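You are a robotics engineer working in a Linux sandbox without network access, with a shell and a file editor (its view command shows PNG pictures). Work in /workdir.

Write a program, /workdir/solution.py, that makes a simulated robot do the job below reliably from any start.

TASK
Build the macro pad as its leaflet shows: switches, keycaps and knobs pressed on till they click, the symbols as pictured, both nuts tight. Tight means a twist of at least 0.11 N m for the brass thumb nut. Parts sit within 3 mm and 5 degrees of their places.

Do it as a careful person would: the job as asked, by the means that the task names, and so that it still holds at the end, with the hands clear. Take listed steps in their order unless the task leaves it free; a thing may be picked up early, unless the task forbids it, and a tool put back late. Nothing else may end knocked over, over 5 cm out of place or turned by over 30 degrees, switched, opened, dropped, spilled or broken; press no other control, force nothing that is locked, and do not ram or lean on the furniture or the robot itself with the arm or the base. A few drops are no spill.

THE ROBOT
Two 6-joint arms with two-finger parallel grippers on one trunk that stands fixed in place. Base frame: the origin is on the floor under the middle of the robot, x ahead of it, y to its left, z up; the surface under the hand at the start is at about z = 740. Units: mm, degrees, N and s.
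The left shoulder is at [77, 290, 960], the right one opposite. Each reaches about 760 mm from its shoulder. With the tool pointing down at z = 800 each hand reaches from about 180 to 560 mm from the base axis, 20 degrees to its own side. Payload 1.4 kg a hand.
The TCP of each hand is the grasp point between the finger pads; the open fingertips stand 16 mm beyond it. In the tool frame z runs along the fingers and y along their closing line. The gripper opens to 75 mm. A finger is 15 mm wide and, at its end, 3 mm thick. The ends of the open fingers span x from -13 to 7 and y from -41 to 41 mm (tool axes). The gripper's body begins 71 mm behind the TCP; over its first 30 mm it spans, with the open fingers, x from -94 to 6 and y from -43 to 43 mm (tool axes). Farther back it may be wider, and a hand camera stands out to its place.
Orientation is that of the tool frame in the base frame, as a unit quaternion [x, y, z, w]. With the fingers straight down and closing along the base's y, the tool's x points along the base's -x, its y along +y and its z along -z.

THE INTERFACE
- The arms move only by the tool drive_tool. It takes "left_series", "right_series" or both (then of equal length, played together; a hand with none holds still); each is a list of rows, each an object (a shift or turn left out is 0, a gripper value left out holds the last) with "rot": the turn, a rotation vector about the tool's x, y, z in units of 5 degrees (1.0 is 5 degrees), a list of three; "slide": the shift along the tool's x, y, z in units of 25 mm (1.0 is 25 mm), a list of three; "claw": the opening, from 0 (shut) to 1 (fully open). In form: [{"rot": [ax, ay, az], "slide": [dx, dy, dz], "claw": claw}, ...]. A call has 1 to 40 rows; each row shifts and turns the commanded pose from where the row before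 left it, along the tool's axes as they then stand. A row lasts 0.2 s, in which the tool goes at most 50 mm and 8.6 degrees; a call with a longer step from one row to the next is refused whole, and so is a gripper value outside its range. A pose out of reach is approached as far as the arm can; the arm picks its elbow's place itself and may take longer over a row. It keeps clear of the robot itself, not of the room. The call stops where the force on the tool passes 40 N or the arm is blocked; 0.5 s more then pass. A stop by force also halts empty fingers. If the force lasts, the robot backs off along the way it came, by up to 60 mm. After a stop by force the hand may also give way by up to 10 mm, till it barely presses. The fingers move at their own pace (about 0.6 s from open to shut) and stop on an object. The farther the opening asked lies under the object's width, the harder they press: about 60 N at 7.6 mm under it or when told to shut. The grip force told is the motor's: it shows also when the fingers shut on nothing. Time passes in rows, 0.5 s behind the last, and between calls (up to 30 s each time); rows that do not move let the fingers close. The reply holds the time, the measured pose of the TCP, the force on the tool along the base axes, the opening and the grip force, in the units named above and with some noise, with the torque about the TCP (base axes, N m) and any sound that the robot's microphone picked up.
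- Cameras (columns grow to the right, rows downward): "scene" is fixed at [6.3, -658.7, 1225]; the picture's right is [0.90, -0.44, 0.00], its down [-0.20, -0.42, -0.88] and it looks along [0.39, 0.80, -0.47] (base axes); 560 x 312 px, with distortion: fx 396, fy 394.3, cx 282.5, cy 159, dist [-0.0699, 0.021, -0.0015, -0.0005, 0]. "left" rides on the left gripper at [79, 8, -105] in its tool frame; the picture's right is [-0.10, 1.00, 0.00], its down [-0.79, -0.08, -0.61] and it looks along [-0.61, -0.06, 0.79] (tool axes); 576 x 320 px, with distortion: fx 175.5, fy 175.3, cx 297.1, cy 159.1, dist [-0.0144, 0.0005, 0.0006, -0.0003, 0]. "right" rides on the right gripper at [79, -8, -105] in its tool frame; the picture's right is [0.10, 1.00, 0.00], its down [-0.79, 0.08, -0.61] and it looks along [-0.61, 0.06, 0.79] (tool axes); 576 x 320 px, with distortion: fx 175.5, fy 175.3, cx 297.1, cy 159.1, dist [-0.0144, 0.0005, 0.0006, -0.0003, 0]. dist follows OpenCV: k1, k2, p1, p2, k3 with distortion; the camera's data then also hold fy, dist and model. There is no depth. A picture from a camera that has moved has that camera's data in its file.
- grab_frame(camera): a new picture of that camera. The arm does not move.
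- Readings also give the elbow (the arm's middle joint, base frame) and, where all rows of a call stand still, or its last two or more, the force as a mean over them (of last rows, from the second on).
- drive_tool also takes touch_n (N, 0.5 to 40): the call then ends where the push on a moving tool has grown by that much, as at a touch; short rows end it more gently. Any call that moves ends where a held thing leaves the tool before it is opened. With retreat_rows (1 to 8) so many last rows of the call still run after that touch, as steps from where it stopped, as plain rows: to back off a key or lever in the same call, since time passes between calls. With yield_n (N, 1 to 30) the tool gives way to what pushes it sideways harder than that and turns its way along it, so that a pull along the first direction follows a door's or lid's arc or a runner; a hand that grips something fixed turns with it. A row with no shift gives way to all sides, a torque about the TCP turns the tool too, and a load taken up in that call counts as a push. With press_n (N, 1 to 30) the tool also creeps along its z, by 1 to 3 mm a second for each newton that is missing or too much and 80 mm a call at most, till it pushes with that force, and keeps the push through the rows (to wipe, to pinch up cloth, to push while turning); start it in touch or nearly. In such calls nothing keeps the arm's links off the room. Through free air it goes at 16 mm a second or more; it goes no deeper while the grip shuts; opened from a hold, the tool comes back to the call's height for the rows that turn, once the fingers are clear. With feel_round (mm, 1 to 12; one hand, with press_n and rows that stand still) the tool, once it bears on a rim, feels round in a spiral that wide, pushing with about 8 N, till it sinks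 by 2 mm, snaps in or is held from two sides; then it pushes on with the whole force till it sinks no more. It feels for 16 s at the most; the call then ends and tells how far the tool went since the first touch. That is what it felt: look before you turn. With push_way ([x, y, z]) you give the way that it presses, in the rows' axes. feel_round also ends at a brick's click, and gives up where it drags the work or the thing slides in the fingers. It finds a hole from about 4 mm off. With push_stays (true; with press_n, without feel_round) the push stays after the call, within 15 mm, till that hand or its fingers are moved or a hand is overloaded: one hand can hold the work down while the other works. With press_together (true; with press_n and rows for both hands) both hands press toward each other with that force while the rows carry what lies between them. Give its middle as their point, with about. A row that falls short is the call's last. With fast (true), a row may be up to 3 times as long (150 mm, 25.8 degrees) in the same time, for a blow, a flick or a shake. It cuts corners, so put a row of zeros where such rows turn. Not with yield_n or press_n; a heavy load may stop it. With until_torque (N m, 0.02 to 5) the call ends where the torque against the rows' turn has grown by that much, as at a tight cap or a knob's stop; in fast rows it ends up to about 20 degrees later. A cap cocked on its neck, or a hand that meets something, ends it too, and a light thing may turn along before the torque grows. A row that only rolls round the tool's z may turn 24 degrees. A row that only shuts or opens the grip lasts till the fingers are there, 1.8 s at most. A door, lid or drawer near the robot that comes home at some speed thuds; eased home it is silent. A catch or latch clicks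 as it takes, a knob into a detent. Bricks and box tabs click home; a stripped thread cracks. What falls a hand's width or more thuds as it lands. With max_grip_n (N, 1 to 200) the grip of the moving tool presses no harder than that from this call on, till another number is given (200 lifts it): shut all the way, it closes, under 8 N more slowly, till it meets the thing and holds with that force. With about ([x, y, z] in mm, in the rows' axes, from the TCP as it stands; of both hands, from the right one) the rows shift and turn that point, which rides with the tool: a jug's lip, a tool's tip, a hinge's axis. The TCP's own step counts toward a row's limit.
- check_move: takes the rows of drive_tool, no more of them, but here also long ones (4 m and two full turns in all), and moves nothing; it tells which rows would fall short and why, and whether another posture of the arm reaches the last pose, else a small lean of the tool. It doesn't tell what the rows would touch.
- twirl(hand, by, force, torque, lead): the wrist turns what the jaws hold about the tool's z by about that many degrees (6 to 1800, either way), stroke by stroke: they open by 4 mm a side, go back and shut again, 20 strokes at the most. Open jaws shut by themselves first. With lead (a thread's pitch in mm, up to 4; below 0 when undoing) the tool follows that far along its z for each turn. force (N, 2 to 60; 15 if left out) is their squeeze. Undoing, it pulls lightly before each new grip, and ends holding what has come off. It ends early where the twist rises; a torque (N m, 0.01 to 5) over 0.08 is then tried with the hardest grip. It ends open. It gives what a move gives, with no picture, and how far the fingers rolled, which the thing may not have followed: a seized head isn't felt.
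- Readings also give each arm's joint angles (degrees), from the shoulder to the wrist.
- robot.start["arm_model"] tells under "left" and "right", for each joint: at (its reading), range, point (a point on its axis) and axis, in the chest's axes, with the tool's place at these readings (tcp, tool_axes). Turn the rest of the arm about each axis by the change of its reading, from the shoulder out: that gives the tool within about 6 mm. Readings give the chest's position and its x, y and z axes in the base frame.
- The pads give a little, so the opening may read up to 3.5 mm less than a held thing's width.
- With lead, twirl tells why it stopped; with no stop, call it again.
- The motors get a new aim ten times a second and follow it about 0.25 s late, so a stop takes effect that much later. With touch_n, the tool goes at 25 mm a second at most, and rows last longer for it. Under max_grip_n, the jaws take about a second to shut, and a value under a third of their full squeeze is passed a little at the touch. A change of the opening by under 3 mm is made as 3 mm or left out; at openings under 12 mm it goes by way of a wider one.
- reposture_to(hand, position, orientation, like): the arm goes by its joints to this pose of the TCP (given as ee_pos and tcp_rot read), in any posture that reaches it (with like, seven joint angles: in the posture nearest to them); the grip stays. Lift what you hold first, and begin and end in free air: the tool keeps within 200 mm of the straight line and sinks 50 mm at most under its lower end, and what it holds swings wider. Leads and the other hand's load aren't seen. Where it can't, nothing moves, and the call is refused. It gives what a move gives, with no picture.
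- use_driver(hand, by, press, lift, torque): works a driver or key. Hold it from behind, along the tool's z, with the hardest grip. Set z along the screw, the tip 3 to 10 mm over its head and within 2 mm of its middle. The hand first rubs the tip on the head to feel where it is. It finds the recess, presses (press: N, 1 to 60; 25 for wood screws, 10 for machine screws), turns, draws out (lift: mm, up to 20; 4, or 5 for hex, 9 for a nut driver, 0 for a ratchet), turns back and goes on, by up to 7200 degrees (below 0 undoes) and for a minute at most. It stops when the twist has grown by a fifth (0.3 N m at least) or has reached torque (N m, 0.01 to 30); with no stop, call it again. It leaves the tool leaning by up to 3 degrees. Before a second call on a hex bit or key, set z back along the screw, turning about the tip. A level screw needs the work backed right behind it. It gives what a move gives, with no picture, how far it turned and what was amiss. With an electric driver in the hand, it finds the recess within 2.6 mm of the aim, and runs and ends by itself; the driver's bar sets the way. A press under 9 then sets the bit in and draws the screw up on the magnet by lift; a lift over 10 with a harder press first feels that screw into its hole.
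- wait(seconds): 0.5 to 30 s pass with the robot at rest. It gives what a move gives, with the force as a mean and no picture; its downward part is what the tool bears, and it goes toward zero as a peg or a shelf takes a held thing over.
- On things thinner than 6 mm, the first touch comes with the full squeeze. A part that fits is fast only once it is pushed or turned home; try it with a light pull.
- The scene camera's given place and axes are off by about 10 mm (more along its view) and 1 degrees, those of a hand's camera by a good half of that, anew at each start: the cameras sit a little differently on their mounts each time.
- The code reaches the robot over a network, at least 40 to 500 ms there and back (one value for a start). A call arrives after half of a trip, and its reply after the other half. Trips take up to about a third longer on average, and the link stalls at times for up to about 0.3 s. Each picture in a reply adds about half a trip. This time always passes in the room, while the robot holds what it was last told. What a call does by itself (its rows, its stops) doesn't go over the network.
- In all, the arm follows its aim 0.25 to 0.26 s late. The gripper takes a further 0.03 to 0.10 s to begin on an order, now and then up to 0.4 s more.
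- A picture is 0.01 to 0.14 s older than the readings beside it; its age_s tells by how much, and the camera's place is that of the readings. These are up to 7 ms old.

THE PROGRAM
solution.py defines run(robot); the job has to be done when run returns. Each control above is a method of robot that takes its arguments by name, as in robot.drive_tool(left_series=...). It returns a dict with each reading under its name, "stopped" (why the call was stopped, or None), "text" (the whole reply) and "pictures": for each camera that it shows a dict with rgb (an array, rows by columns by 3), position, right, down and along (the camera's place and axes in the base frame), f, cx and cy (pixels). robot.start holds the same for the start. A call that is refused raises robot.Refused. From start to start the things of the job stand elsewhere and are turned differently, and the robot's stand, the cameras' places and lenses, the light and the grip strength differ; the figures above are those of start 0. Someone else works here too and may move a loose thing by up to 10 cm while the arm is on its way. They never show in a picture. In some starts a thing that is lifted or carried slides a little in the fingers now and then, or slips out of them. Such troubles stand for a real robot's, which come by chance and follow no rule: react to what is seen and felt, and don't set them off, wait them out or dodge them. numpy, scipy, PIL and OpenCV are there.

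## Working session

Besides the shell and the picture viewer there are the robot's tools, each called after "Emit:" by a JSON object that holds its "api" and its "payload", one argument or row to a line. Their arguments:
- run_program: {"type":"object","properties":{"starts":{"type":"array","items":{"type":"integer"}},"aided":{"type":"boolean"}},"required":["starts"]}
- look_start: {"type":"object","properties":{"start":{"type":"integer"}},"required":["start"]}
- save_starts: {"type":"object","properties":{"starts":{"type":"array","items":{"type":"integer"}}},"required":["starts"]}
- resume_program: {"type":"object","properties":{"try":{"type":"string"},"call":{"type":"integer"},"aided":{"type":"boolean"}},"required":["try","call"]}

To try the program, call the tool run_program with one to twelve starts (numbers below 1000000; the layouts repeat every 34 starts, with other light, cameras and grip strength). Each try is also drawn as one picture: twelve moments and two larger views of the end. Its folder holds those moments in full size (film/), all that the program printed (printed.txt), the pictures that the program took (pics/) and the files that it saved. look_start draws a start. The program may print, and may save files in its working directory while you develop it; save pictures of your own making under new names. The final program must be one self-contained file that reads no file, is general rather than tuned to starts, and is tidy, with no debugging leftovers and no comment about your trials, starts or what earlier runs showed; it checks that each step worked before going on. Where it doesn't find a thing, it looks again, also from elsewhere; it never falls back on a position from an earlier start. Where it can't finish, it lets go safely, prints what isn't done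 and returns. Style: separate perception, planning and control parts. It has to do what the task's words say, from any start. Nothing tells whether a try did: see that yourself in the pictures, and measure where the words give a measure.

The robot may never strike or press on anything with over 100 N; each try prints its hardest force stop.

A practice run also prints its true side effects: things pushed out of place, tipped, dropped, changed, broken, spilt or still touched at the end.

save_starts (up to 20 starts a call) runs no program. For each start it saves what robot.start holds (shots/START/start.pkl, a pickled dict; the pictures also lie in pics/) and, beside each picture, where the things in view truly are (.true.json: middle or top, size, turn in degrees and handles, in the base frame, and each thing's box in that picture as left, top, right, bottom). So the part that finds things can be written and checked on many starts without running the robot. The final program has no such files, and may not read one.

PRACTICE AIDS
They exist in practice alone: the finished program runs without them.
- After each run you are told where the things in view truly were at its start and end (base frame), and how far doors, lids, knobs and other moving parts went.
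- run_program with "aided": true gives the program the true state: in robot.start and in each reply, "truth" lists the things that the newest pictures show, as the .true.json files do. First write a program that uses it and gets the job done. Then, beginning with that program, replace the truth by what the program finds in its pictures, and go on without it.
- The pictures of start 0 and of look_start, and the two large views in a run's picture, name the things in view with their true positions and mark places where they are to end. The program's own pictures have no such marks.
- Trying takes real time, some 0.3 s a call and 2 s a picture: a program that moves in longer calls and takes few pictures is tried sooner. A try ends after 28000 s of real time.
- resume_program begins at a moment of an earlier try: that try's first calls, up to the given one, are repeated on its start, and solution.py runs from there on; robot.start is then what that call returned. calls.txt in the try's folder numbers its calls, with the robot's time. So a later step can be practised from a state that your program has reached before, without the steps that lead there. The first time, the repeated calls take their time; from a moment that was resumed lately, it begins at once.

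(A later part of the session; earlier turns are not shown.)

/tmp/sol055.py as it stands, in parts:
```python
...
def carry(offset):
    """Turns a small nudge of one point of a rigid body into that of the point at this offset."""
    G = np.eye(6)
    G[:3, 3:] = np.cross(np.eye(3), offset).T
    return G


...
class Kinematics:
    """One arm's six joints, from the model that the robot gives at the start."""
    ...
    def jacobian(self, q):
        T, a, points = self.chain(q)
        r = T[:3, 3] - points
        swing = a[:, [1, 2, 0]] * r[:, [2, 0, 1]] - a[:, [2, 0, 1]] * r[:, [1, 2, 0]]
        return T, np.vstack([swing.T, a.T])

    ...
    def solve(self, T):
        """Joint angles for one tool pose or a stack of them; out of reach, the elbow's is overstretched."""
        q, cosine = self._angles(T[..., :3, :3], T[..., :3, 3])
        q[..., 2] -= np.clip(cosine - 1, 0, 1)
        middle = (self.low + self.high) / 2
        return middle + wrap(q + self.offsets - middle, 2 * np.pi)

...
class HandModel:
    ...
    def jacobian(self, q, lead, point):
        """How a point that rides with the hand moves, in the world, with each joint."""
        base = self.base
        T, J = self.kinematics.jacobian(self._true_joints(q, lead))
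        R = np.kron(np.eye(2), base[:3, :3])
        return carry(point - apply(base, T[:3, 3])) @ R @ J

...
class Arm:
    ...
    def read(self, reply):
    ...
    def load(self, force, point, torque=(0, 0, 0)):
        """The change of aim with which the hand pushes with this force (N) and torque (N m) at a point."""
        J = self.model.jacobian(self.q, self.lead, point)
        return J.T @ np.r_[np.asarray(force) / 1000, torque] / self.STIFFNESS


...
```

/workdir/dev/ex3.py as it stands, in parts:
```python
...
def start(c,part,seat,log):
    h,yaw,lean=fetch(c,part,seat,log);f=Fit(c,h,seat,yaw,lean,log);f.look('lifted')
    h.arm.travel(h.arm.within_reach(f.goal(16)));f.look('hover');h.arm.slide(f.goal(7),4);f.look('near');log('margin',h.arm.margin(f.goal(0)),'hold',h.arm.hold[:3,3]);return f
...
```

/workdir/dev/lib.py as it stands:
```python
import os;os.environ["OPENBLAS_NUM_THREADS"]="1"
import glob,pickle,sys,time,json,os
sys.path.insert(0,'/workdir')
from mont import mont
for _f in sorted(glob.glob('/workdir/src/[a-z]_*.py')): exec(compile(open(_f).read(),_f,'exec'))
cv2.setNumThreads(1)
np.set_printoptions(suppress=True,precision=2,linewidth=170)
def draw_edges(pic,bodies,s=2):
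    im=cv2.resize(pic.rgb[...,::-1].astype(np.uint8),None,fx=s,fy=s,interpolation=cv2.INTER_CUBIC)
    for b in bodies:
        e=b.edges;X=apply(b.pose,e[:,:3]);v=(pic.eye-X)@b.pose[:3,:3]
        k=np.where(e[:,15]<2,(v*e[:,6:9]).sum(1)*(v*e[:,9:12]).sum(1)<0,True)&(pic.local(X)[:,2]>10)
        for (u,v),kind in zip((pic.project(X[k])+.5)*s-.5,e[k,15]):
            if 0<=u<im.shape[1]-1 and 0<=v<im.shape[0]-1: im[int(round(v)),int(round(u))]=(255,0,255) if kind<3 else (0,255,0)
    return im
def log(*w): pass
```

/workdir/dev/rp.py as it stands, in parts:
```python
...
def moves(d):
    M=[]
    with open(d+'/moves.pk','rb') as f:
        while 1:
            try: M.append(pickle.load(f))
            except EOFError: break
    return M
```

```bash
cd /workdir/dev; export OMP_NUM_THREADS=1 OPENBLAS_NUM_THREADS=1; python - <<'E'
from rp import *
d=glob.glob('/workdir/runs/055_start324*')[0]
np.set_printoptions(precision=2,suppress=True,linewidth=220)
for m in moves(d):
    if 280<=m['n']<=312 or 436<=m['n']<=456 or 1005<=m['n']<=1016:
        print(m['n'],m['by'][:4],'q3 %.0f'%np.degrees(m['q'][2]),'dq',np.degrees(m['q']-m['q0']),'lead1',np.degrees(m['aims'][-1]-m['q']),'last',np.degrees(m['aims'][-1]-m['aims'][max(-5,-len(m['aims']))])[1:4],'band',np.degrees(m['band'][:,1]),'z %.1f'%m['z'],m['force'])
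E
```

```text
280 foll q3 69 dq [-0.23  0.66  0.72 -1.33  0.16  0.14] lead1 [-0.32  1.25  0.6  -0.16  0.66  0.3 ] last [ 1.18  0.75 -0.86] band [-1.14  0.88] z 58.8 [ 0.5 -0.7  1.8]
281 corr q3 69 dq [-0.22  0.44  0.02  0.48  0.13 -0.05] lead1 [-0.27  1.07  0.78 -0.05  0.74 -0.01] last [0. 0. 0.] band [-1.13  0.87] z 54.1 [ 2.2 -1.4  2.4]
283 foll q3 69 dq [ 0.07 -0.03  0.07 -0.52  0.07 -0.07] lead1 [-0.2   1.08  0.75 -0.6   0.56 -0.  ] last [0. 0. 0.] band [-1.14  0.88] z 54.5 [ 4.6 -2.8  1.2]
284 peck q3 70 dq [ 0.49  0.7   1.07 -2.06 -0.08  0.11] lead1 [-0.13  1.4   0.5  -0.39 -0.25  0.33] last [ 0.63  0.49 -1.13] band [-1.14  0.88] z 44.9 [0.9 0.3 1.9]
286 peck q3 71 dq [-0.18 -0.11  0.05  0.77  0.08 -0.24] lead1 [-0.04  1.5   0.46 -0.42 -0.21  0.41] last [ 0.77  0.59 -1.37] band [-1.13  0.87] z 44.9 [-4.   2.8  5.2]
288 foll q3 69 dq [ 0.05 -1.92 -1.48  2.52 -0.07  0.12] lead1 [-0.08 -0.59 -0.46  0.52 -0.12  0.26] last [-2.04 -1.    2.01] band [-1.14  0.88] z 66.5 [-0.7 -0.1 -1.7]
289 foll q3 62 dq [-0.85  3.86 -7.    3.28 -0.43 -1.09] lead1 [-0.4   1.05 -0.03  0.19 -0.14 -0.1 ] last [ 3.03 -4.89  2.35] band [-1.16  0.9 ] z 65.8 [-10.5   6.2  -0.6]
290 foll q3 64 dq [-0.02  0.02  1.79 -1.92  0.1   0.23] lead1 [-0.4   1.56 -0.21  0.19  0.15  0.5 ] last [ 0.55  0.92 -1.04] band [-1.16  0.9 ] z 58.2 [ 1.8 -2.1  1.6]
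291 peck q3 64 dq [-0.03  1.5  -0.1  -0.59 -0.13  0.07] lead1 [-0.13  1.33  0.57 -0.42 -0.03  0.4 ] last [ 0.54  0.5  -1.05] band [-1.16  0.9 ] z 45.6 [-0.5  0.   2. ]
293 peck q3 64 dq [-0.09 -0.04  0.26 -0.05  0.04 -0.1 ] lead1 [-0.03  1.21  0.55 -0.46  0.    0.55] last [ 0.54  0.5  -1.05] band [-1.15  0.89] z 44.3 [-4.9  3.3  1.4]
295 peck q3 65 dq [-0.03 -0.4   0.5  -0.38 -0.12  0.2 ] lead1 [-0.02  1.62  0.09 -0.15  0.22  0.38] last [ 0.54  0.5  -1.05] band [-1.15  0.89] z 45.9 [-3.9  2.3  1. ]
297 peck q3 64 dq [ 0.04  0.24 -0.56  0.33  0.4   0.02] lead1 [-0.05  1.51  0.42 -0.34 -0.1   0.41] last [ 0.54  0.5  -1.05] band [-1.16  0.9 ] z 46.6 [ 0.8 -0.5  1.3]
299 peck q3 64 dq [ 0.09  0.   -0.15  0.13  0.    0.21] lead1 [-0.11  1.57  0.4  -0.34 -0.13  0.18] last [ 0.54  0.5  -1.05] band [-1.16  0.9 ] z 47.0 [ 0.7 -0.7  1.2]
301 peck q3 63 dq [-0.3   0.25 -0.46  0.57 -0.28 -0.45] lead1 [ 0.04  1.33  0.83 -0.89  0.01  0.42] last [ 0.54  0.5  -1.05] band [-1.16  0.9 ] z 46.4 [0.1 0.  1.8]
303 peck q3 65 dq [ 0.12 -0.67  1.41 -1.11  0.31  0.14] lead1 [ 0.04  1.51  0.4  -0.32 -0.19  0.48] last [ 0.55  0.49 -1.05] band [-1.15  0.89] z 46.5 [ 1.2 -0.1  1.8]
305 peck q3 63 dq [ 0.08  0.8  -1.6   0.7  -0.28  0.28] lead1 [-0.09  1.41  0.59 -0.31  0.03  0.07] last [ 0.54  0.5  -1.05] band [-1.16  0.9 ] z 46.6 [ 1.3 -0.8  1.8]
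307 peck q3 64 dq [-0.1  -0.6   1.2  -0.49  0.09 -0.8 ] lead1 [ 0.01  1.39  0.62 -0.39 -0.08  0.72] last [ 0.55  0.49 -1.05] band [-1.15  0.89] z 46.5 [ 0.4 -0.4  1.4]
309 peck q3 64 dq [ 0.22  0.17 -0.32  0.29  0.19  0.69] lead1 [-0.05  1.36  0.66 -0.42 -0.15  0.41] last [ 0.54  0.5  -1.05] band [-1.15  0.89] z 46.4 [-0.3  0.   1.5]
311 foll q3 62 dq [-0.03 -1.29 -1.81  2.68 -0.12  0.02] lead1 [-0.   -1.03 -0.13  0.13 -0.01  0.39] last [-1.51 -0.9   1.64] band [-1.16  0.9 ] z 64.0 [-4.6  2.2 -2.2]
312 foll q3 69 dq [ 0.93 -4.02  6.94 -3.25  0.1   0.39] lead1 [ 0.06 -0.37  0.28 -0.22  0.67  0.61] last [-2.58  5.44 -2.48] band [-1.14  0.88] z 67.5 [ 5.5 -3.2 -0.4]
436 foll q3 50 dq [ 0.1  -0.81 -2.88  3.32 -0.14  0.08] lead1 [-0.09 -1.42  0.68 -0.25  0.02  0.32] last [-2.17 -1.21  2.03] band [-1.13  0.87] z 62.1 [-0.8  0.6 -2.2]
437 foll q3 37 dq [  0.1    6.54 -13.15   6.19   0.01  -0.01] lead1 [-0.14  1.36 -0.54  0.18  0.09  0.26] last [  5.48 -10.27   4.74] band [-1.16  0.9 ] z 63.5 [-5.8  2.1  0.1]
438 foll q3 38 dq [-0.07  0.13  1.58 -1.95  0.02  0.02] lead1 [-0.14  1.44 -0.05  0.03  0.15  0.19] last [ 0.49  0.76 -1.05] band [-1.16  0.9 ] z 55.5 [-2.2 -0.2  1.7]
439 peck q3 40 dq [-0.02  0.31  1.7  -1.88  0.22 -0.  ] lead1 [-0.06  1.56  0.43 -0.27 -0.27  0.41] last [ 0.36  0.77 -1.13] band [-1.16  0.9 ] z 44.9 [1.4 0.4 1.8]
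441 peck q3 40 dq [ 0.23 -0.05 -0.01  0.21 -0.21 -0.11] lead1 [ 0.01  2.04 -0.43  0.05 -0.11  0.65] last [ 0.35  0.79 -1.14] band [-1.16  0.9 ] z 45.4 [-0.9  0.7  1.5]
443 peck q3 38 dq [-0.11  1.57 -2.51  1.24  0.07 -0.27] lead1 [-0.13  1.32  0.39 -0.22 -0.15  0.7 ] last [ 0.33  0.83 -1.16] band [-1.16  0.9 ] z 42.6 [-6.6  3.1  1.4]
445 peck q3 39 dq [ 0.07 -0.75  1.42 -0.64  0.08  0.55] lead1 [-0.12  0.91  1.37 -0.9  -0.22  0.37] last [ 0.36  0.75 -1.13] band [-1.16  0.9 ] z 43.1 [ 1.3 -0.1  1.2]
447 peck q3 36 dq [ 0.    1.47 -2.88  1.64 -0.09 -0.11] lead1 [-0.07  0.39  2.23 -1.5  -0.17  0.47] last [ 0.32  0.83 -1.16] band [-1.16  0.9 ] z 42.2 [-1.6  0.5  1.8]
449 peck q3 39 dq [-0.26 -1.42  2.88 -1.68  0.02 -0.17] lead1 [-0.07  1.02  1.04 -0.83 -0.19  0.43] last [ 0.34  0.79 -1.15] band [-1.16  0.9 ] z 42.6 [ 0.3 -0.4  1.9]
451 peck q3 41 dq [ 0.31 -0.92  1.78 -1.09 -0.01  0.51] lead1 [-0.07  1.45  0.24 -0.32 -0.17  0.18] last [ 0.36  0.77 -1.13] band [-1.15  0.89] z 43.0 [ 5.4 -1.1  0.8]
453 peck q3 37 dq [-0.18  1.9  -3.47  2.04 -0.21 -0.5 ] lead1 [-0.07  1.02  0.7  -0.63 -0.03  0.41] last [ 0.31  0.85 -1.17] band [-1.16  0.9 ] z 41.3 [-5.2  1.   1.3]
455 push q3 35 dq [ 0.21  1.39 -2.25  1.33  0.71 -0.09] lead1 [-0.21 -0.38  2.7  -0.82  0.62  0.1 ] last [-4.56 -2.4  -1.93] band [-1.16  0.9 ] z 37.6 [ 4.2 -0.3  0.7]
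1006 peck q3 54 dq [ 0.09  0.77 -1.49  0.6   0.17  0.15] lead1 [ 0.25  1.35  0.58 -0.71 -0.44  0.42] last [ 0.54  0.46 -1.  ] band [-1.25  0.99] z 42.7 [-1.1 -0.7  3.2]
1008 peck q3 56 dq [ 0.02 -1.    2.12 -1.18  0.21  0.09] lead1 [ 0.36  1.53  0.07 -0.34 -0.65  0.4 ] last [ 0.55  0.45 -1.  ] band [-1.24  0.98] z 42.3 [-5.9 -5.5  2.1]
1010 peck q3 55 dq [-0.07  0.48 -1.11  0.89 -0.56 -0.03] lead1 [ 0.2   1.76 -0.2  -0.63 -0.3   0.22] last [ 0.54  0.46 -1.  ] band [-1.24  0.98] z 42.4 [-6.  -4.8  1.8]
1012 peck q3 55 dq [ 0.19  0.52 -0.54  0.04  0.36  0.22] lead1 [ 0.25  1.19  0.48 -0.85 -0.49  0.16] last [ 0.54  0.45 -1.  ] band [-1.24  0.98] z 40.3 [0.6 0.2 2.5]
1014 push q3 55 dq [-0.07  0.15  0.22 -0.15 -0.07  0.03] lead1 [ 0.08  0.94  0.35  1.77 -0.61 -0.02] last [-4.92 -2.89 -6.35] band [-1.24  0.98] z 37.3 [-5.7 -4.8  1.8]
1016 fing q3 55 dq [-0.07 -0.06 -0.35  0.44  0.41  0.16] lead1 [ 0.07 -0.07  0.2  -0.41 -0.41 -0.16] last [0. 0. 0.] band [-1.24  0.98] z 39.2 [-5.3 -4.4  0.9]
```

```bash
cd /workdir/dev; export OMP_NUM_THREADS=1 OPENBLAS_NUM_THREADS=1; cat > sag.py <<'E'
from rp import *
np.set_printoptions(precision=2,suppress=True,linewidth=220)
def samples(M,hand,j):
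    out=[]
    for m in M:
        if m['hand']!=hand or m['by']!='follow' or m['stopped'] or len(m['aims'])<3: continue
        a=m['aims'][:,j];step=np.degrees(a[-1]-a[-3]);dq=np.degrees(m['q']-m['q0'])[j]
        if abs(step)>0.3 and (a[-1]-a[-2])*step>0 and (len(a)>=12 or dq*np.sign(step)>0.5) and m['z']>45:
            out.append((m['n'],np.sign(step),np.degrees(a[-1]-m['q'][j]-m['band'][int(step>0),j]),np.degrees(m['band'][1,1]),m['z']))
    return np.array(out)
if __name__=='__main__':
  for d in sorted(glob.glob('/workdir/runs/05[45]_start*')):
    M=moves(d);L=open(d+'/log.txt').read()
    for hand in HANDS:
        s=f'{d[-3:]} {hand[0]} '
        for j in (1,2,3):
            A=samples(M,hand,j)
            for sg in (-1,1):
                x=A[A[:,1]==sg,2];s+=f'{np.median(x):5.2f}±{1.48*np.median(np.abs(x-np.median(x))):.2f} '
            s+='| '
        P=[m for m in M if m['hand']==hand and m['by']=='peck']
        print(s,len(P),'F %.1f'%np.median([m['force'][2] for m in P]))
E
python sag.py
```

```text
311 l -0.07±0.17  0.13±0.18 |  0.09±0.29  0.04±0.25 |  0.15±0.24  0.08±0.31 |  129 F 4.3
311 r -0.16±0.25  0.06±0.18 | -0.04±0.40  0.34±0.47 | -0.32±0.30  0.10±0.44 |  16 F 4.3
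312 l -0.18±0.18  0.05±0.22 |  0.24±0.33  0.06±0.37 |  0.03±0.34 -0.03±0.23 |  23 F 3.9
312 r -0.01±0.19  0.07±0.18 |  0.15±0.34  0.03±0.27 |  0.04±0.33 -0.05±0.23 |  74 F 4.2
313 l -0.18±0.18 -0.04±0.31 |  0.19±0.29  0.14±0.42 | -0.01±0.30 -0.20±0.31 |  36 F 4.1
313 r -0.21±0.16  0.11±0.22 |  0.07±0.41  0.19±0.42 | -0.11±0.24 -0.04±0.37 |  18 F 4.0
314 l  0.12±0.29  0.35±0.28 |  0.12±0.47 -0.08±0.38 |  0.04±0.38 -0.05±0.37 |  118 F 3.1
314 r -0.07±0.31  0.22±0.26 | -0.08±0.34 -0.29±0.54 |  0.18±0.43  0.02±0.26 |  12 F 5.0
315 l -0.13±0.20 -0.01±0.25 |  0.15±0.56  0.12±0.35 | -0.00±0.29 -0.15±0.37 |  34 F 4.2
315 r -0.04±0.24  0.15±0.30 | -0.03±0.47 -0.24±0.42 |  0.28±0.42  0.13±0.32 |  24 F 4.0
316 l -0.09±0.28  0.06±0.29 |  0.10±0.46 -0.01±0.42 |  0.11±0.30 -0.06±0.32 |  46 F 4.0
316 r  0.33±0.32  0.09±0.33 | -0.11±0.65 -0.15±0.50 | -0.01±0.33  0.16±0.27 |  21 F 4.1
317 l -0.16±0.15  0.10±0.19 |  0.29±0.39  0.13±0.22 |  0.01±0.28 -0.01±0.20 |  51 F 3.9
317 r -0.11±0.17  0.13±0.19 |  0.26±0.29 -0.08±0.33 |  0.16±0.22 -0.21±0.18 |  10 F 4.9
318 l -0.07±0.18  0.11±0.18 |  0.01±0.36  0.01±0.26 | -0.03±0.24  0.15±0.23 |  43 F 4.2
318 r -0.21±0.19 -0.04±0.26 |  0.93±0.97  0.30±0.31 | -0.21±0.22 -0.22±0.47 |  9 F 4.3
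319 l -0.05±0.19  0.12±0.17 |  0.05±0.27 -0.04±0.32 |  0.02±0.28  0.14±0.23 |  45 F 4.0
319 r  0.01±0.24  0.11±0.18 |  0.10±0.32 -0.12±0.42 |  0.07±0.40 -0.08±0.30 |  15 F 2.9
320 l -0.12±0.25  0.00±0.27 | -0.10±0.33  0.25±0.37 | -0.13±0.30  0.19±0.26 |  37 F 4.2
320 r -0.21±0.18 -0.04±0.21 |  0.08±0.31  0.20±0.36 | -0.02±0.42 -0.10±0.21 |  28 F 4.2
321 l -0.08±0.16  0.09±0.13 |  0.25±0.23  0.04±0.21 |  0.01±0.19 -0.05±0.21 |  44 F 3.7
321 r  0.04±0.19  0.07±0.22 |  0.04±0.74 -0.09±0.33 |  0.08±0.29 -0.00±0.50 |  7 F 3.8
322 l -0.05±0.26  0.15±0.21 |  0.04±0.55  0.06±0.32 | -0.04±0.27 -0.05±0.47 |  24 F 3.5
322 r -0.05±0.27  0.08±0.27 |  0.13±0.39 -0.09±0.36 |  0.03±0.32 -0.03±0.31 |  87 F 3.9
323 l -0.15±0.19  0.11±0.20 |  0.10±0.35  0.11±0.31 | -0.11±0.32  0.19±0.35 |  40 F 3.8
323 r -0.11±0.27  0.10±0.25 | -0.08±0.34  0.20±0.34 | -0.09±0.38  0.07±0.18 |  34 F 4.3
324 l  0.30±0.26  0.31±0.33 |  0.48±0.61  0.28±0.44 |  0.01±0.39 -0.17±0.49 |  322 F 1.6
324 r -0.20±0.27 -0.22±0.25 |  0.33±0.72  0.74±0.67 | -0.34±0.54 -0.56±0.58 |  24 F 3.2
325 l  0.09±0.36  0.04±0.45 |  0.31±0.55 -0.28±0.52 |  0.05±0.48 -0.06±0.48 |  42 F 3.2
325 r  0.02±0.21  0.14±0.28 | -0.02±0.37  0.23±0.48 | -0.15±0.41  0.02±0.29 |  100 F 4.0
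327 l -0.15±0.21  0.00±0.29 |  0.17±0.40  0.03±0.40 |  0.04±0.32 -0.04±0.35 |  55 F 3.5
327 r  0.14±0.46 -0.03±0.36 |  1.96±1.43 -0.35±0.76 | -0.17±0.62  0.32±0.61 |  4 F 5.0
328 l -0.19±0.19  0.06±0.17 |  0.07±0.38  0.07±0.26 |  0.09±0.26  0.06±0.26 |  40 F 4.2
328 r  0.04±0.10 -0.05±0.18 |  0.08±0.56 -0.22±0.24 |  0.26±0.25  0.03±0.44 |  12 F 3.6
329 l -0.10±0.10  0.09±0.12 |  0.03±0.36  0.05±0.22 |  0.09±0.24  0.17±0.25 |  35 F 3.6
329 r -0.08±0.21  0.09±0.19 |  0.03±0.45 -0.00±0.25 |  0.04±0.21  0.06±0.28 |  45 F 3.6
330 l -0.07±0.24  0.04±0.25 |  0.08±0.65 -0.03±0.43 | -0.08±0.48 -0.06±0.26 |  23 F 4.4
330 r -0.10±0.20  0.03±0.22 |  0.13±0.52 -0.00±0.37 |  0.01±0.26 -0.05±0.45 |  40 F 3.5
331 l -0.11±0.24  0.07±0.25 |  0.06±0.42  0.10±0.38 | -0.06±0.26 -0.04±0.33 |  49 F 3.6
331 r  0.05±0.23  0.16±0.22 |  0.18±0.33 -0.18±0.29 |  0.13±0.27 -0.03±0.26 |  18 F 3.5
332 l -0.12±0.28  0.15±0.21 |  0.03±0.51  0.10±0.37 |  0.12±0.32 -0.10±0.28 |  21 F 4.2
332 r  0.05±0.26  0.17±0.23 | -0.08±0.40 -0.21±0.40 |  0.23±0.31  0.10±0.31 |  29 F 4.3
333 l -0.10±0.23  0.16±0.25 |  0.08±0.45 -0.13±0.40 |  0.22±0.41  0.01±0.29 |  60 F 4.0
333 r -0.78±0.57 -0.73±0.25 |  0.58±1.31 -1.18±0.40 | -0.33±0.61  0.51±0.27 |  8 F 6.0
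334 l -0.16±0.20  0.11±0.21 |  0.27±0.33  0.06±0.32 |  0.11±0.30 -0.15±0.21 |  72 F 3.8
334 r  0.02±0.19  0.15±0.24 | -0.64±0.53  0.09±0.20 |  0.08±0.26  0.35±0.34 |  9 F 5.1
335 l -0.05±0.16  0.07±0.23 | -0.01±0.23  0.17±0.31 | -0.03±0.31  0.01±0.28 |  31 F 4.2
335 r  0.25±0.49  0.19±0.32 | -0.04±0.38 -0.47±0.65 |  0.32±0.42 -0.09±0.23 |  34 F 3.8
```

```bash
cd /workdir/dev; export OMP_NUM_THREADS=1 OPENBLAS_NUM_THREADS=1; cat > sag2.py <<'E'
from sag import *
def series(run,S,hand,k=10):
    d=glob.glob(f'/workdir/runs/{run}_start{S}*')[0];M=moves(d)
    print(S,hand,'stops',[(m['n'],m['by'],m['stopped'][:14]) for m in M if m['hand']==hand and m['stopped'] and 'torque' not in m['stopped']][:12],'torque stops',[m['n'] for m in M if m['hand']==hand and m['stopped'] and 'torque' in m['stopped']])
    A=[samples(M,hand,j) for j in (1,2,3)]
    edges=np.quantile(A[0][:,0],np.linspace(0,1,k+1))
    print('  n ',edges[:-1].astype(int))
    for j,a in enumerate(A): print('  j',j+2,np.array([np.median(a[(a[:,0]>=lo)&(a[:,0]<=hi),2]) if ((a[:,0]>=lo)&(a[:,0]<=hi)).any() else np.nan for lo,hi in zip(edges,edges[1:])]))
for a in (('055',324,'left'),('055',324,'right'),('055',333,'right'),('054',314,'left'),('055',335,'right'),('055',325,'left'),('055',327,'right'),('054',316,'right'),('054',316,'left')): series(*a)
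E
python sag2.py
```

```text
324 left stops [] torque stops [2033, 2038]
  n  [ 102  364  574  744  918 1185 1438 1628 1776 1941]
  j 2 [ 0.4   0.4   0.14  0.31  0.39  0.33  0.37  0.24  0.13 -0.07]
  j 3 [-0.04  0.3   0.45  0.43  0.31  0.55  0.28  0.22  0.33  0.9 ]
  j 4 [ 0.19 -0.03 -0.19 -0.19  0.05 -0.26 -0.07 -0.05 -0.15 -0.78]
324 right stops [] torque stops [2284, 2291]
  n  [  95  193  984 1411 1546 2082 2120 2159 2221 2295]
  j 2 [-0.19 -0.11 -0.3  -0.2  -0.41 -0.24 -0.48 -0.19 -0.07 -0.02]
  j 3 [ 0.4  -0.06  0.42  0.08  0.76  1.42  1.19  1.2   0.84  0.06]
  j 4 [-0.29  0.2  -0.29 -0.16 -0.51 -0.89 -0.84 -0.93 -0.64  0.06]
333 right stops [] torque stops [811, 818]
  n  [ 140  260  805 1158 1344 1382 1412 1551 1583 1590]
  j 2 [ 0.29  1.07 -0.58 -1.89 -0.78 -0.64 -0.8  -0.76 -0.73 -0.99]
  j 3 [-0.83 -1.28 -0.7   1.26 -0.15  0.76  1.07  0.88  0.38  0.67]
  j 4 [ 0.58  0.6   0.33 -0.89 -0.05 -0.33 -0.32 -0.51 -0.4  -0.4 ]
314 left stops [] torque stops []
  n  [  72  349  612  759  933 1074 1244 1458 1604 1759]
  j 2 [-0.06  0.37  0.26  0.31  0.3   0.32  0.29  0.26  0.41  0.37]
  j 3 [ 0.16 -0.03 -0.02  0.04 -0.04 -0.2   0.09 -0.06 -0.14  0.1 ]
  j 4 [-0.11 -0.05 -0.07 -0.1   0.05  0.25 -0.02  0.08  0.07  0.06]
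335 right stops [(1001, 'fingers', 'stopped in row')] torque stops [742, 747]
  n  [ 115  373  623  668  697  728  803  879  968 1079]
  j 2 [ 0.22  0.25  0.63  0.55  0.52  0.39  0.09 -0.05 -0.01 -0.1 ]
  j 3 [ 0.09 -0.15 -0.9  -0.92 -0.7  -0.55 -0.15  0.02  0.1  -0.08]
  j 4 [-0.07  0.01  0.6   0.69  0.38  0.46  0.29 -0.11 -0.04 -0.04]
325 left stops [] torque stops [872, 885]
  n  [  82  221  292  636  747  777  807  833  854 1074]
  j 2 [ 0.24  0.1   0.12 -0.14 -0.15  0.04  0.34  0.06  0.13 -0.37]
  j 3 [-0.4  -0.4  -0.51  0.05 -0.18 -0.09 -0.52 -0.05 -0.26  1.03]
  j 4 [ 0.23 -0.03  0.37 -0.1  -0.07  0.    0.21 -0.02 -0.05 -0.48]
327 right stops [] torque stops [862, 873]
  n  [ 104  113  695  717  744  765  787  816  875 1368]
  j 2 [ 0.18  0.11  0.11  0.33  0.33  0.19  0.17  0.24 -0.66 -1.51]
  j 3 [ 0.06 -0.84 -0.69 -1.01 -0.32 -0.89 -0.69 -0.7   1.36  2.22]
  j 4 [-0.16  0.56  0.46  0.69  0.27  0.42  0.63  0.37 -0.74 -0.88]
316 right stops [] torque stops [1160, 1168]
  n  [  59  111 1033 1069 1103 1127 1153 1242 1471 1776]
  j 2 [ 0.11  0.14  0.57  0.32  0.53  0.39  0.33 -0.13 -0.06 -0.1 ]
  j 3 [-0.16 -0.35 -0.86 -0.16 -0.36 -0.36 -0.06  0.08  0.25  0.23]
  j 4 [-0.02 -0.12  0.37  0.14  0.07  0.14 -0.16 -0.1  -0.17 -0.02]
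316 left stops [] torque stops [906, 914]
  n  [ 110  250  359  393  459  656  771  851  904 1476]
  j 2 [ 0.06 -0.04  0.1  -0.09  0.05  0.09 -0.07 -0.04  0.03 -0.49]
  j 3 [-0.01 -0.03 -0.34 -0.01  0.07 -0.14  0.03  0.26  0.13  0.45]
  j 4 [-0.03  0.15  0.32  0.07 -0.08  0.09  0.18  0.04 -0.12 -0.01]
```

```bash
cd /workdir/dev; export OMP_NUM_THREADS=1 OPENBLAS_NUM_THREADS=1; grep -n "^def carry" -A8 ../src/a_geometry.py; grep -n "^def nudged" -A6 ../src/a_geometry.py;  grep -n "^def difference" -A6 ../src/a_geometry.py; grep -n "^def spread" -A6 ../src/a_geometry.py; cat ../src/e_estimation.py; d=$(ls -d ../runs/055_start333*); ls $d | head -40; grep -n reposture $d/calls.txt | cut -c1-250; head -3 $d/calls.txt | cut -c1-300
```

```text
94:def carry(offset):
95-    """Turns a small nudge of one point of a rigid body into that of the point at this offset."""
96-    G = np.eye(6)
97-    G[:3, 3:] = np.cross(np.eye(3), offset).T
98-    return G
99-
100-
101-def yaw_of(T):
102-    return np.degrees(np.arctan2(T[1, 0], T[0, 0]))
84:def nudged(T, x):
85-    """T shifted by x[:3] and turned about its own origin by x[3:], both in the outer axes."""
86-    return pose(exp_rot(x[3:6]) @ T[:3, :3], T[:3, 3] + x[:3])
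87-
88-
89-def difference(A, B):
90-    """The nudge that takes pose A to pose B."""
89:def difference(A, B):
90-    """The nudge that takes pose A to pose B."""
91-    return np.r_[B[:3, 3] - A[:3, 3], log_rot(B[:3, :3] @ A[:3, :3].T)]
92-
93-
94-def carry(offset):
95-    """Turns a small nudge of one point of a rigid body into that of the point at this offset."""


# =============================================================================
# Perception: where a hand truly is
# =============================================================================
class HandModel:
    """Maps joint readings to the true pose of the camera and the tool in the world. A Kalman filter
    learns the errors of the stand, the wrist and the joints from the pictures."""
    STAND, WRIST, OFFSET, GAIN, LEAD, LOCAL = (slice(i, i + 6) for i in range(0, 36, 6))
    MIDDLE = np.radians([15, 40, 80, 60, 90, 0])
    LOCAL_SPREAD = np.radians([0.15, 0.15, 0.2, 0.25, 0.2, 0.3])

    def __init__(self, kinematics, picture):
        self.kinematics = kinematics
        self.given_mount = inverse(kinematics.tool) @ picture.reported
        self.mount, self.mount_covariance, self.mount_fits = self.given_mount, spread(6, 0.5), 0
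        self.begin(np.eye(4))

    def begin(self, board):
        """Starts afresh from a rough pose of the board in the base frame."""
        self.stand = inverse(board)
        self.x = np.zeros(36)
        self.x[self.LEAD] = (-0.4, 0, 0, 0, 0, 0)
        self.P = np.diag(np.r_[np.diag(spread((1, 1, 3), 0.3)), np.diag(spread(5, 2)),
                               np.radians([1, 1, 1.5, 2, 2, 2]) ** 2, np.full(6, 0.015 ** 2),
                               np.full(6, 0.25 ** 2), self.LOCAL_SPREAD ** 2])
        H = carry(self.stand[:3, 3])
        self.P[self.STAND, self.STAND] += H @ spread((12, 12, 0), (0, 0, 2)) @ H.T

    @property
    def base(self):
        """The base frame's pose in the world."""
        return nudged(self.stand, self.x[self.STAND])

    def _camera_on_wrist(self):
        return nudged(np.eye(4), self.x[self.WRIST]) @ self.given_mount

    def _shift(self, lead):
        return self.x[self.OFFSET] + self.x[self.LOCAL] + self.x[self.LEAD] * np.clip(lead, -0.012, 0.012)

    def _true_joints(self, q, lead):
        return q + self._shift(lead) + self.x[self.GAIN] * (q - self.MIDDLE)

    def camera(self, q, lead):
        return self.base @ self.kinematics.forward(self._true_joints(q, lead)) @ self._camera_on_wrist()

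    def tool(self, q, lead=0.0):
        return self.camera(q, lead) @ inverse(self.mount)

    def joints(self, T, lead=0.0):
        """The readings at which the tool has the pose T, or each pose of a stack."""
        q = self.kinematics.solve(inverse(self.base) @ T @ self.mount @ inverse(self._camera_on_wrist()))
        return self.MIDDLE + (q - self._shift(lead) - self.MIDDLE) / (1 + self.x[self.GAIN])

    def jacobian(self, q, lead, point):
        """How a point that rides with the hand moves, in the world, with each joint."""
        base = self.base
        T, J = self.kinematics.jacobian(self._true_joints(q, lead))
        R = np.kron(np.eye(2), base[:3, :3])
        return carry(point - apply(base, T[:3, 3])) @ R @ J

    def predict(self, q, lead):
        """The camera's pose, its covariance and its derivative by the filter's state."""
        camera, base = self.camera(q, lead), self.base
        eye = camera[:3, 3]
        wrist = base @ self.kinematics.forward(self._true_joints(q, lead))
        J = self.jacobian(q, lead, eye)
        H = np.hstack([carry(eye - base[:3, 3]), carry(eye - wrist[:3, 3]) @ np.kron(np.eye(2), wrist[:3, :3]),
                       J, J * (q - self.MIDDLE), J * np.clip(lead, -0.012, 0.012), J])
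        return camera, H @ self.P @ H.T, H

    def moved(self, step):
        """What was learned of the last posture fades with the way that the joints go."""
        keep = np.ones(36)
        keep[self.LOCAL] = np.exp(-0.02 - np.linalg.norm(step) / 1.5 - np.abs(step))
        self.x = self.x * keep
        self.P = self.P * np.outer(keep, keep)
        self.P[self.LOCAL, self.LOCAL] += np.diag((1 - keep[self.LOCAL] ** 2) * self.LOCAL_SPREAD ** 2)

    def learn(self, H, step, before, after):
        """Takes in a fit that moved the camera by `step` and narrowed its covariance."""
        information = np.linalg.inv(after) - np.linalg.inv(before)
        gain = self.P @ H.T @ np.linalg.inv(np.eye(6) + information @ (H @ self.P @ H.T + spread(0.1, 0.03)))
        self.x = self.x + gain @ np.linalg.solve(after, step)
        self.P = self.P - gain @ information @ H @ self.P
        self.P = (self.P + self.P.T) / 2

    def fit_mount(self, picture, opening):
        """Refines the camera's place on the hand from the outline of the empty fingers, or finds it afresh."""
        def match(mount, covariance, reach):
            picture.pose = mount
            fit = EdgeFit(picture, covariance, [Body(finger_edges(opening))]).run(reach)
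            return fit.share_found(), picture.pose, fit.block(picture) + spread(0.03, 0.001)

        sight = -unit(self.given_mount[:3, 3])
        starts = [shifted(self.given_mount, np.array([0, y, 0]) + across * np.cross((0, 1, 0), sight) + along * sight)
                  for y in (-12, 0, 12) for across in (-12, 0, 12) for along in (-24, -8, 8, 24)]
        fresh = max((match(start, spread(6, 0.5), 12) for start in starts), key=lambda found: found[0])
        known = match(self.mount, self.mount_covariance, 4)
        keep = self.mount_fits and known[0] > fresh[0] - 0.1
        share, mount, covariance = known if keep else fresh
        log("mount", share, keep, mount[:3, 3])
        if share > 0.6:
            self.mount, self.mount_covariance, self.mount_fits = mount, covariance, 1 + self.mount_fits * keep
0000.ck
0021.ck
0139.ck
0186.ck
0240.ck
0292.ck
0340.ck
0395.ck
0453.ck
0480.ck
0595.ck
0820.ck
0900.ck
1079.ck
1122.ck
1178.ck
1347.ck
1392.ck
calls.txt
film
film.png
log.txt
moves.pk
pics
pics.pk
printed.txt
solution.py
597:597 1219.6 s reposture_to
822:822 1657.8 s reposture_to
926:926 1784.9 s reposture_to
1 3.1 s drive_tool
2 5.3 s drive_tool
3 5.4 s grab_frame
```

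```bash
cd /workdir/dev; export OMP_NUM_THREADS=1 OPENBLAS_NUM_THREADS=1; cat > sag3.py <<'E'
from rp import *
np.set_printoptions(precision=2,suppress=True,linewidth=220)
st=pickle.load(open('/workdir/shots/0/start.pkl','rb'))
KK={h:Kinematics(st,h) for h in HANDS}
C=np.array([400,0,800.])
def obs(m):
    K=KK[m['hand']];a=m['aims'];T,J=K.jacobian(a[-1]);H=-np.linalg.solve(J,carry(T[:3,3]-C))
    step=a[-1]-a[max(-3,-len(a))];dq=m['q']-m['q0']
    sure=(np.abs(step)>np.radians(.3))&((a[-1]-a[-2])*step>0)&((len(a)>=12)|(dq*np.sign(step)>np.radians(.5)))
    b=m['band'];r=a[-1]-m['q']-np.where(sure,np.where(step>0,b[1],b[0]),b.mean(0))
    return H,r,sure,(b[1]-b[0])/2
def segments(d):
    M=moves(d);rep=[int(l.split()[0]) for l in open(d+'/calls.txt') if 'reposture' in l]
    for hand in HANDS:
        seg=[]
        for m in M:
            if m['hand']!=hand: continue
            if m['stopped']:
                if seg: yield hand,seg
                seg=[]
            elif m['by']=='follow' and len(m['aims'])>=3 and m['z']>45: seg.append(m)
        if seg: yield hand,seg
if __name__=='__main__':
  R0=[];R1=[];SU=[]
  for d in sorted(glob.glob('/workdir/runs/05[45]_start*')):
    for hand,seg in segments(d):
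        if len(seg)<8: continue
        O=[obs(m) for m in seg];w=[1/np.where(s,np.radians(.22),np.hypot(np.radians(.22),.7*h)) for _,_,s,h in O]
        A=np.vstack([H*x[:,None] for (H,_,_,_),x in zip(O,w)]);y=np.concatenate([r*x for (_,r,_,_),x in zip(O,w)])
        P=np.diag(1/np.r_[[5.]*3,[np.radians(1)]*3]**2);u=np.ones(len(y))
        for _ in range(4): e=np.linalg.solve((A.T*u)@A+P,(A.T*u)@y);u=1/(1+((y-A@e)/2)**2)
        r0=np.array([r for _,r,_,_ in O]);r1=np.array([r-H@e for H,r,_,_ in O]);su=np.array([s for _,_,s,_ in O])
        R0.append(r0);R1.append(r1);SU.append(su)
        print(d[-3:],hand[0],seg[0]['n'],seg[-1]['n'],len(seg),e[:3].round(1),np.degrees(e[3:]),'rms %.2f -> %.2f'%(np.degrees(np.sqrt((r0[su]**2).mean())),np.degrees(np.sqrt((r1[su]**2).mean()))))
  R0,R1,SU=map(np.vstack,(R0,R1,SU))
  for j in range(6): print(j,SU[:,j].mean().round(2),[np.degrees(1.48*np.median(np.abs(R[s,j]))).round(2) for R in (R0,R1) for s in (SU[:,j],~SU[:,j])])
E
python sag3.py
```

```text
311 l 2 533 101 [ 0.5  0.1 -0.1] [ 0.07 -0.08  0.01] rms 0.23 -> 0.23
311 l 544 1373 73 [ 0.1 -2.   1.2] [-0.12 -0.32 -0.25] rms 0.27 -> 0.25
311 r 1 687 52 [ 1.1 -0.1  0.5] [-0.07  0.01 -0.03] rms 0.44 -> 0.32
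311 r 702 1449 27 [ 0.4 -0.4 -0.7] [-0.03 -0.04  0.04] rms 0.35 -> 0.34
312 l 2 666 103 [ 0.6  0.1 -0.1] [ 0.02 -0.04 -0.  ] rms 0.30 -> 0.30
312 r 1 800 90 [-0.   0.  -0.1] [-0.07 -0.08  0.12] rms 0.22 -> 0.22
312 r 810 1290 69 [ 0.5 -0.2  0.4] [-0.02 -0.07 -0.01] rms 0.47 -> 0.45
313 l 2 551 98 [ 0.5  0.  -0.1] [ 0.05 -0.03  0.04] rms 0.30 -> 0.27
313 l 561 992 22 [ 1.9  0.2 -0.8] [ 0.08 -0.23 -0.03] rms 0.51 -> 0.40
313 r 1 740 60 [-0.1 -0.4 -1. ] [-0.17  0.15 -0.  ] rms 0.35 -> 0.31
313 r 751 1168 37 [-0.1 -0.5 -0.4] [-0.11 -0.01  0.07] rms 0.23 -> 0.23
314 l 2 2115 405 [-1.3 -2.3  2.3] [-0.17 -0.23 -0.55] rms 0.39 -> 0.36
314 r 1 2052 121 [-0.3 -0.2  0.4] [ 0.01 -0.06  0.12] rms 0.46 -> 0.42
315 l 2 610 103 [ 0.4 -0.  -0. ] [ 0.07 -0.04  0.05] rms 0.30 -> 0.30
315 l 620 906 21 [ 3.5 -1.2  2.2] [-0.17 -0.23 -0.05] rms 0.99 -> 0.63
315 r 1 732 64 [-1.2 -1.  -1.6] [-0.14  0.04  0.16] rms 0.40 -> 0.33
315 r 749 1200 54 [-0.1 -0.5 -0.1] [-0.12 -0.01 -0.06] rms 0.37 -> 0.37
316 l 2 902 193 [ 0.2 -0.1  0.1] [-0.02 -0.06 -0.03] rms 0.36 -> 0.36
316 l 916 1748 41 [ 0.1 -1.  -1.8] [ 0.31 -0.05  0.05] rms 0.65 -> 0.41
316 r 1 1155 81 [-1.3  0.2  0.8] [-0.04 -0.01  0.09] rms 0.39 -> 0.33
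316 r 1170 1845 40 [-0.6 -0.5 -0.5] [-0.09  0.14  0.08] rms 0.37 -> 0.35
317 l 2 595 103 [ 0.4  0.4 -0.3] [ 0.11 -0.02  0.03] rms 0.27 -> 0.26
317 l 609 1060 40 [ 1.5 -1.   0.8] [-0.09 -0.28 -0.11] rms 0.37 -> 0.31
317 r 1 748 51 [ 0.1 -0.7 -0.7] [-0.15 -0.03 -0.  ] rms 0.23 -> 0.22
317 r 763 1144 27 [-0.3  0.1 -0.3] [0.07 0.08 0.09] rms 0.31 -> 0.31
318 l 2 562 119 [0.2 0.1 0.2] [ 0.01 -0.03 -0.01] rms 0.25 -> 0.24
318 l 572 1060 40 [-0.1 -0.   0.2] [ 0.04 -0.11 -0.13] rms 0.36 -> 0.34
318 r 1 682 53 [ 0.3 -0.4 -0.4] [-0.11  0.08  0.06] rms 0.31 -> 0.23
318 r 696 1168 24 [ 2.6  1.3 -1.6] [ 0.2   0.05 -0.03] rms 0.80 -> 0.51
319 l 2 727 123 [0.2 0.  0.3] [ 0.02 -0.05  0.02] rms 0.25 -> 0.25
319 l 739 1222 30 [ 1.2 -0.3 -0.4] [-0.07 -0.21 -0.03] rms 0.38 -> 0.36
319 r 1 873 53 [-0.3 -0.8 -0.2] [-0.09  0.04  0.06] rms 0.28 -> 0.26
319 r 886 1389 34 [ 0.1 -0.1 -0.4] [-0.09 -0.03  0.09] rms 0.40 -> 0.40
320 l 2 588 92 [ 0.1  0.1 -0.1] [ 0.07 -0.01 -0.03] rms 0.31 -> 0.31
320 l 605 1156 16 [ 0.6 -0.2 -1.9] [-0.08 -0.01 -0.27] rms 0.45 -> 0.45
320 r 1 748 66 [-0.5 -0.6 -1.1] [-0.1   0.11  0.16] rms 0.32 -> 0.27
320 r 759 1205 38 [ 0.3 -0.3 -0.4] [-0.1   0.03  0.02] rms 0.38 -> 0.35
321 l 2 483 99 [ 0.3 -0.1  0.2] [ 0.01 -0.04  0.  ] rms 0.23 -> 0.23
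321 l 493 970 46 [ 0.6 -0.9  0.4] [-0.08 -0.13 -0.05] rms 0.29 -> 0.28
321 r 1 596 60 [-0.7 -0.1 -0.4] [-0.11  0.02  0.09] rms 0.24 -> 0.23
321 r 607 934 19 [ 0.1 -0.6 -1.3] [-0.1   0.06  0.09] rms 0.35 -> 0.35
322 l 2 726 101 [ 0.5 -0.1  0.5] [ 0.02 -0.09  0.01] rms 0.32 -> 0.31
322 r 1 872 83 [-0.4 -0.5 -0.4] [-0.12 -0.01  0.08] rms 0.33 -> 0.32
322 r 887 1552 85 [ 0.7 -0.4  0. ] [-0.07 -0.1   0.03] rms 0.29 -> 0.29
323 l 2 760 121 [0.1 0.1 0.1] [ 0.01  0.01 -0.01] rms 0.30 -> 0.30
323 l 770 1064 25 [ 1.7 -0.   1.5] [ 0.11 -0.36  0.19] rms 0.44 -> 0.47
323 r 1 889 72 [ 0.2 -0.2 -0.4] [-0.19 -0.05  0.12] rms 0.35 -> 0.32
323 r 907 1335 36 [ 0.2 -0.7 -0.4] [-0.1  -0.03 -0.02] rms 0.29 -> 0.29
324 l 2 2028 331 [ 0.7 -1.5  3.7] [-0.34 -0.42 -0.39] rms 0.54 -> 0.43
324 r 1 2277 113 [0.3 0.3 1.1] [0.08 0.07 0.09] rms 0.68 -> 0.49
324 r 2293 2412 9 [-0.4 -0.5 -0.6] [-0.09  0.11 -0.02] rms 0.24 -> 0.23
325 l 2 868 96 [-0.7  0.7 -0.2] [ 0.04  0.12 -0.06] rms 0.43 -> 0.39
325 l 887 1333 12 [ 1.7 -1.1  0.7] [ 0.04 -0.2  -0.05] rms 0.87 -> 0.39
325 r 1 1139 135 [-0.2 -0.   0.7] [-0.04 -0.04  0.12] rms 0.38 -> 0.36
325 r 1151 1526 38 [ 0.3 -0.3 -0.4] [ 0.01  0.   -0.03] rms 0.35 -> 0.34
327 l 2 607 102 [ 0.4  0.1 -0.2] [ 0.03 -0.04  0.02] rms 0.31 -> 0.30
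327 l 620 966 14 [ 0.3 -0.1 -2.4] [ 0.07  0.15 -0.12] rms 0.63 -> 0.53
327 l 999 1447 39 [-0.6  0.2 -0.7] [0.1  0.13 0.02] rms 0.37 -> 0.37
327 r 1 855 54 [-1.3 -0.7 -1. ] [-0.16  0.07  0.13] rms 0.58 -> 0.40
327 r 875 1507 21 [ 4.3  1.7 -0.8] [ 0.12  0.07 -0.19] rms 2.19 -> 1.01
328 l 2 545 118 [ 0.4 -0.  -0.2] [ 0.01 -0.01  0.06] rms 0.25 -> 0.24
328 l 555 1084 25 [ 0.9  0.6 -3.2] [ 0.34 -0.18 -0.13] rms 0.40 -> 0.32
328 r 1 675 54 [-0.6 -0.3 -1.1] [-0.14 -0.04  0.1 ] rms 0.28 -> 0.23
328 r 686 1167 23 [ 0.5  0.7 -0.2] [ 0.05 -0.16  0.05] rms 0.37 -> 0.38
329 l 2 641 119 [ 0.3  0.2 -0.1] [ 0.03 -0.05 -0.01] rms 0.20 -> 0.20
329 l 660 1299 20 [-0.6 -0.3 -2.7] [ 0.13  0.26 -0.25] rms 0.49 -> 0.36
329 r 1 843 89 [ 0.1 -0.  -0.2] [-0.08 -0.09  0.15] rms 0.27 -> 0.26
329 r 859 1391 50 [-0.1 -0.1 -0. ] [-0.01 -0.03  0.03] rms 0.30 -> 0.30
330 l 2 699 103 [-0.4  0.1 -0.4] [-0.    0.13  0.  ] rms 0.31 -> 0.31
330 r 1 819 103 [-0.3  0.2 -0.1] [-0.03  0.03  0.08] rms 0.36 -> 0.37
330 r 829 1207 47 [ 0.3 -0.4 -0.7] [-0.13 -0.02 -0.06] rms 0.37 -> 0.37
331 l 2 686 115 [ 0.2 -0.   0.3] [-0.01 -0.02 -0.  ] rms 0.31 -> 0.29
331 l 700 1207 34 [ 0.9  1.3 -0.8] [ 0.05 -0.03 -0.14] rms 0.46 -> 0.45
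331 r 1 859 80 [-0.8 -1.  -0.7] [-0.17  0.13  0.06] rms 0.31 -> 0.29
331 r 872 1244 27 [-0.2 -0.3 -0.4] [-0.09 -0.02  0.12] rms 0.52 -> 0.53
332 l 2 586 83 [ 0.4  0.2 -0.4] [ 0.02 -0.05  0.04] rms 0.33 -> 0.33
332 r 1 775 84 [-0.7 -0.3 -0.1] [-0.11 -0.16  0.17] rms 0.35 -> 0.28
332 r 785 1279 71 [ 0.  -0.2 -0.1] [ 0.01 -0.02  0.  ] rms 0.40 -> 0.38
333 l 2 580 109 [ 0.2  0.3 -0.6] [ 0.06 -0.06  0.02] rms 0.33 -> 0.32
333 l 595 1348 51 [-0.2  0.5 -0.3] [ 0.08  0.02 -0.01] rms 0.41 -> 0.41
333 r 1 807 57 [-3.4 -1.9 -4.7] [-0.53  0.4   0.16] rms 0.84 -> 0.32
333 r 820 1602 24 [ 2.  -2.6 -3.6] [-0.38  0.19 -0.02] rms 0.75 -> 0.53
334 l 2 694 125 [ 0.3  0.2 -0.3] [ 0.06 -0.04  0.01] rms 0.27 -> 0.27
334 l 704 1285 61 [-0.5 -1.7  0.7] [-0.1  -0.07 -0.34] rms 0.40 -> 0.36
334 r 1 866 62 [-1.8 -0.4 -1. ] [-0.06  0.16  0.25] rms 0.52 -> 0.34
334 r 879 1392 27 [-0.2 -0.4 -0.9] [-0.1   0.04  0.09] rms 0.40 -> 0.40
335 l 2 573 88 [ 0.4 -0.1  0.5] [ 0.01 -0.08  0.  ] rms 0.28 -> 0.29
335 r 1 738 72 [-1.4 -0.4  0.7] [-0.03 -0.11  0.1 ] rms 0.57 -> 0.42
335 r 749 976 28 [ 0.4 -0.2 -0.1] [-0.03 -0.04 -0.07] rms 0.45 -> 0.44
335 r 1004 1131 20 [-0.1 -0.6 -0.5] [-0.09  0.    0.05] rms 0.21 -> 0.21
0 0.1 [np.float64(0.11), np.float64(0.29), np.float64(0.1), np.float64(0.27)]
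1 0.7 [np.float64(0.27), np.float64(1.09), np.float64(0.23), np.float64(1.05)]
2 0.76 [np.float64(0.41), np.float64(0.77), np.float64(0.36), np.float64(0.69)]
3 0.77 [np.float64(0.35), np.float64(0.53), np.float64(0.31), np.float64(0.52)]
4 0.06 [np.float64(0.29), np.float64(0.45), np.float64(0.24), np.float64(0.44)]
5 0.29 [np.float64(0.2), np.float64(0.43), np.float64(0.18), np.float64(0.41)]
```

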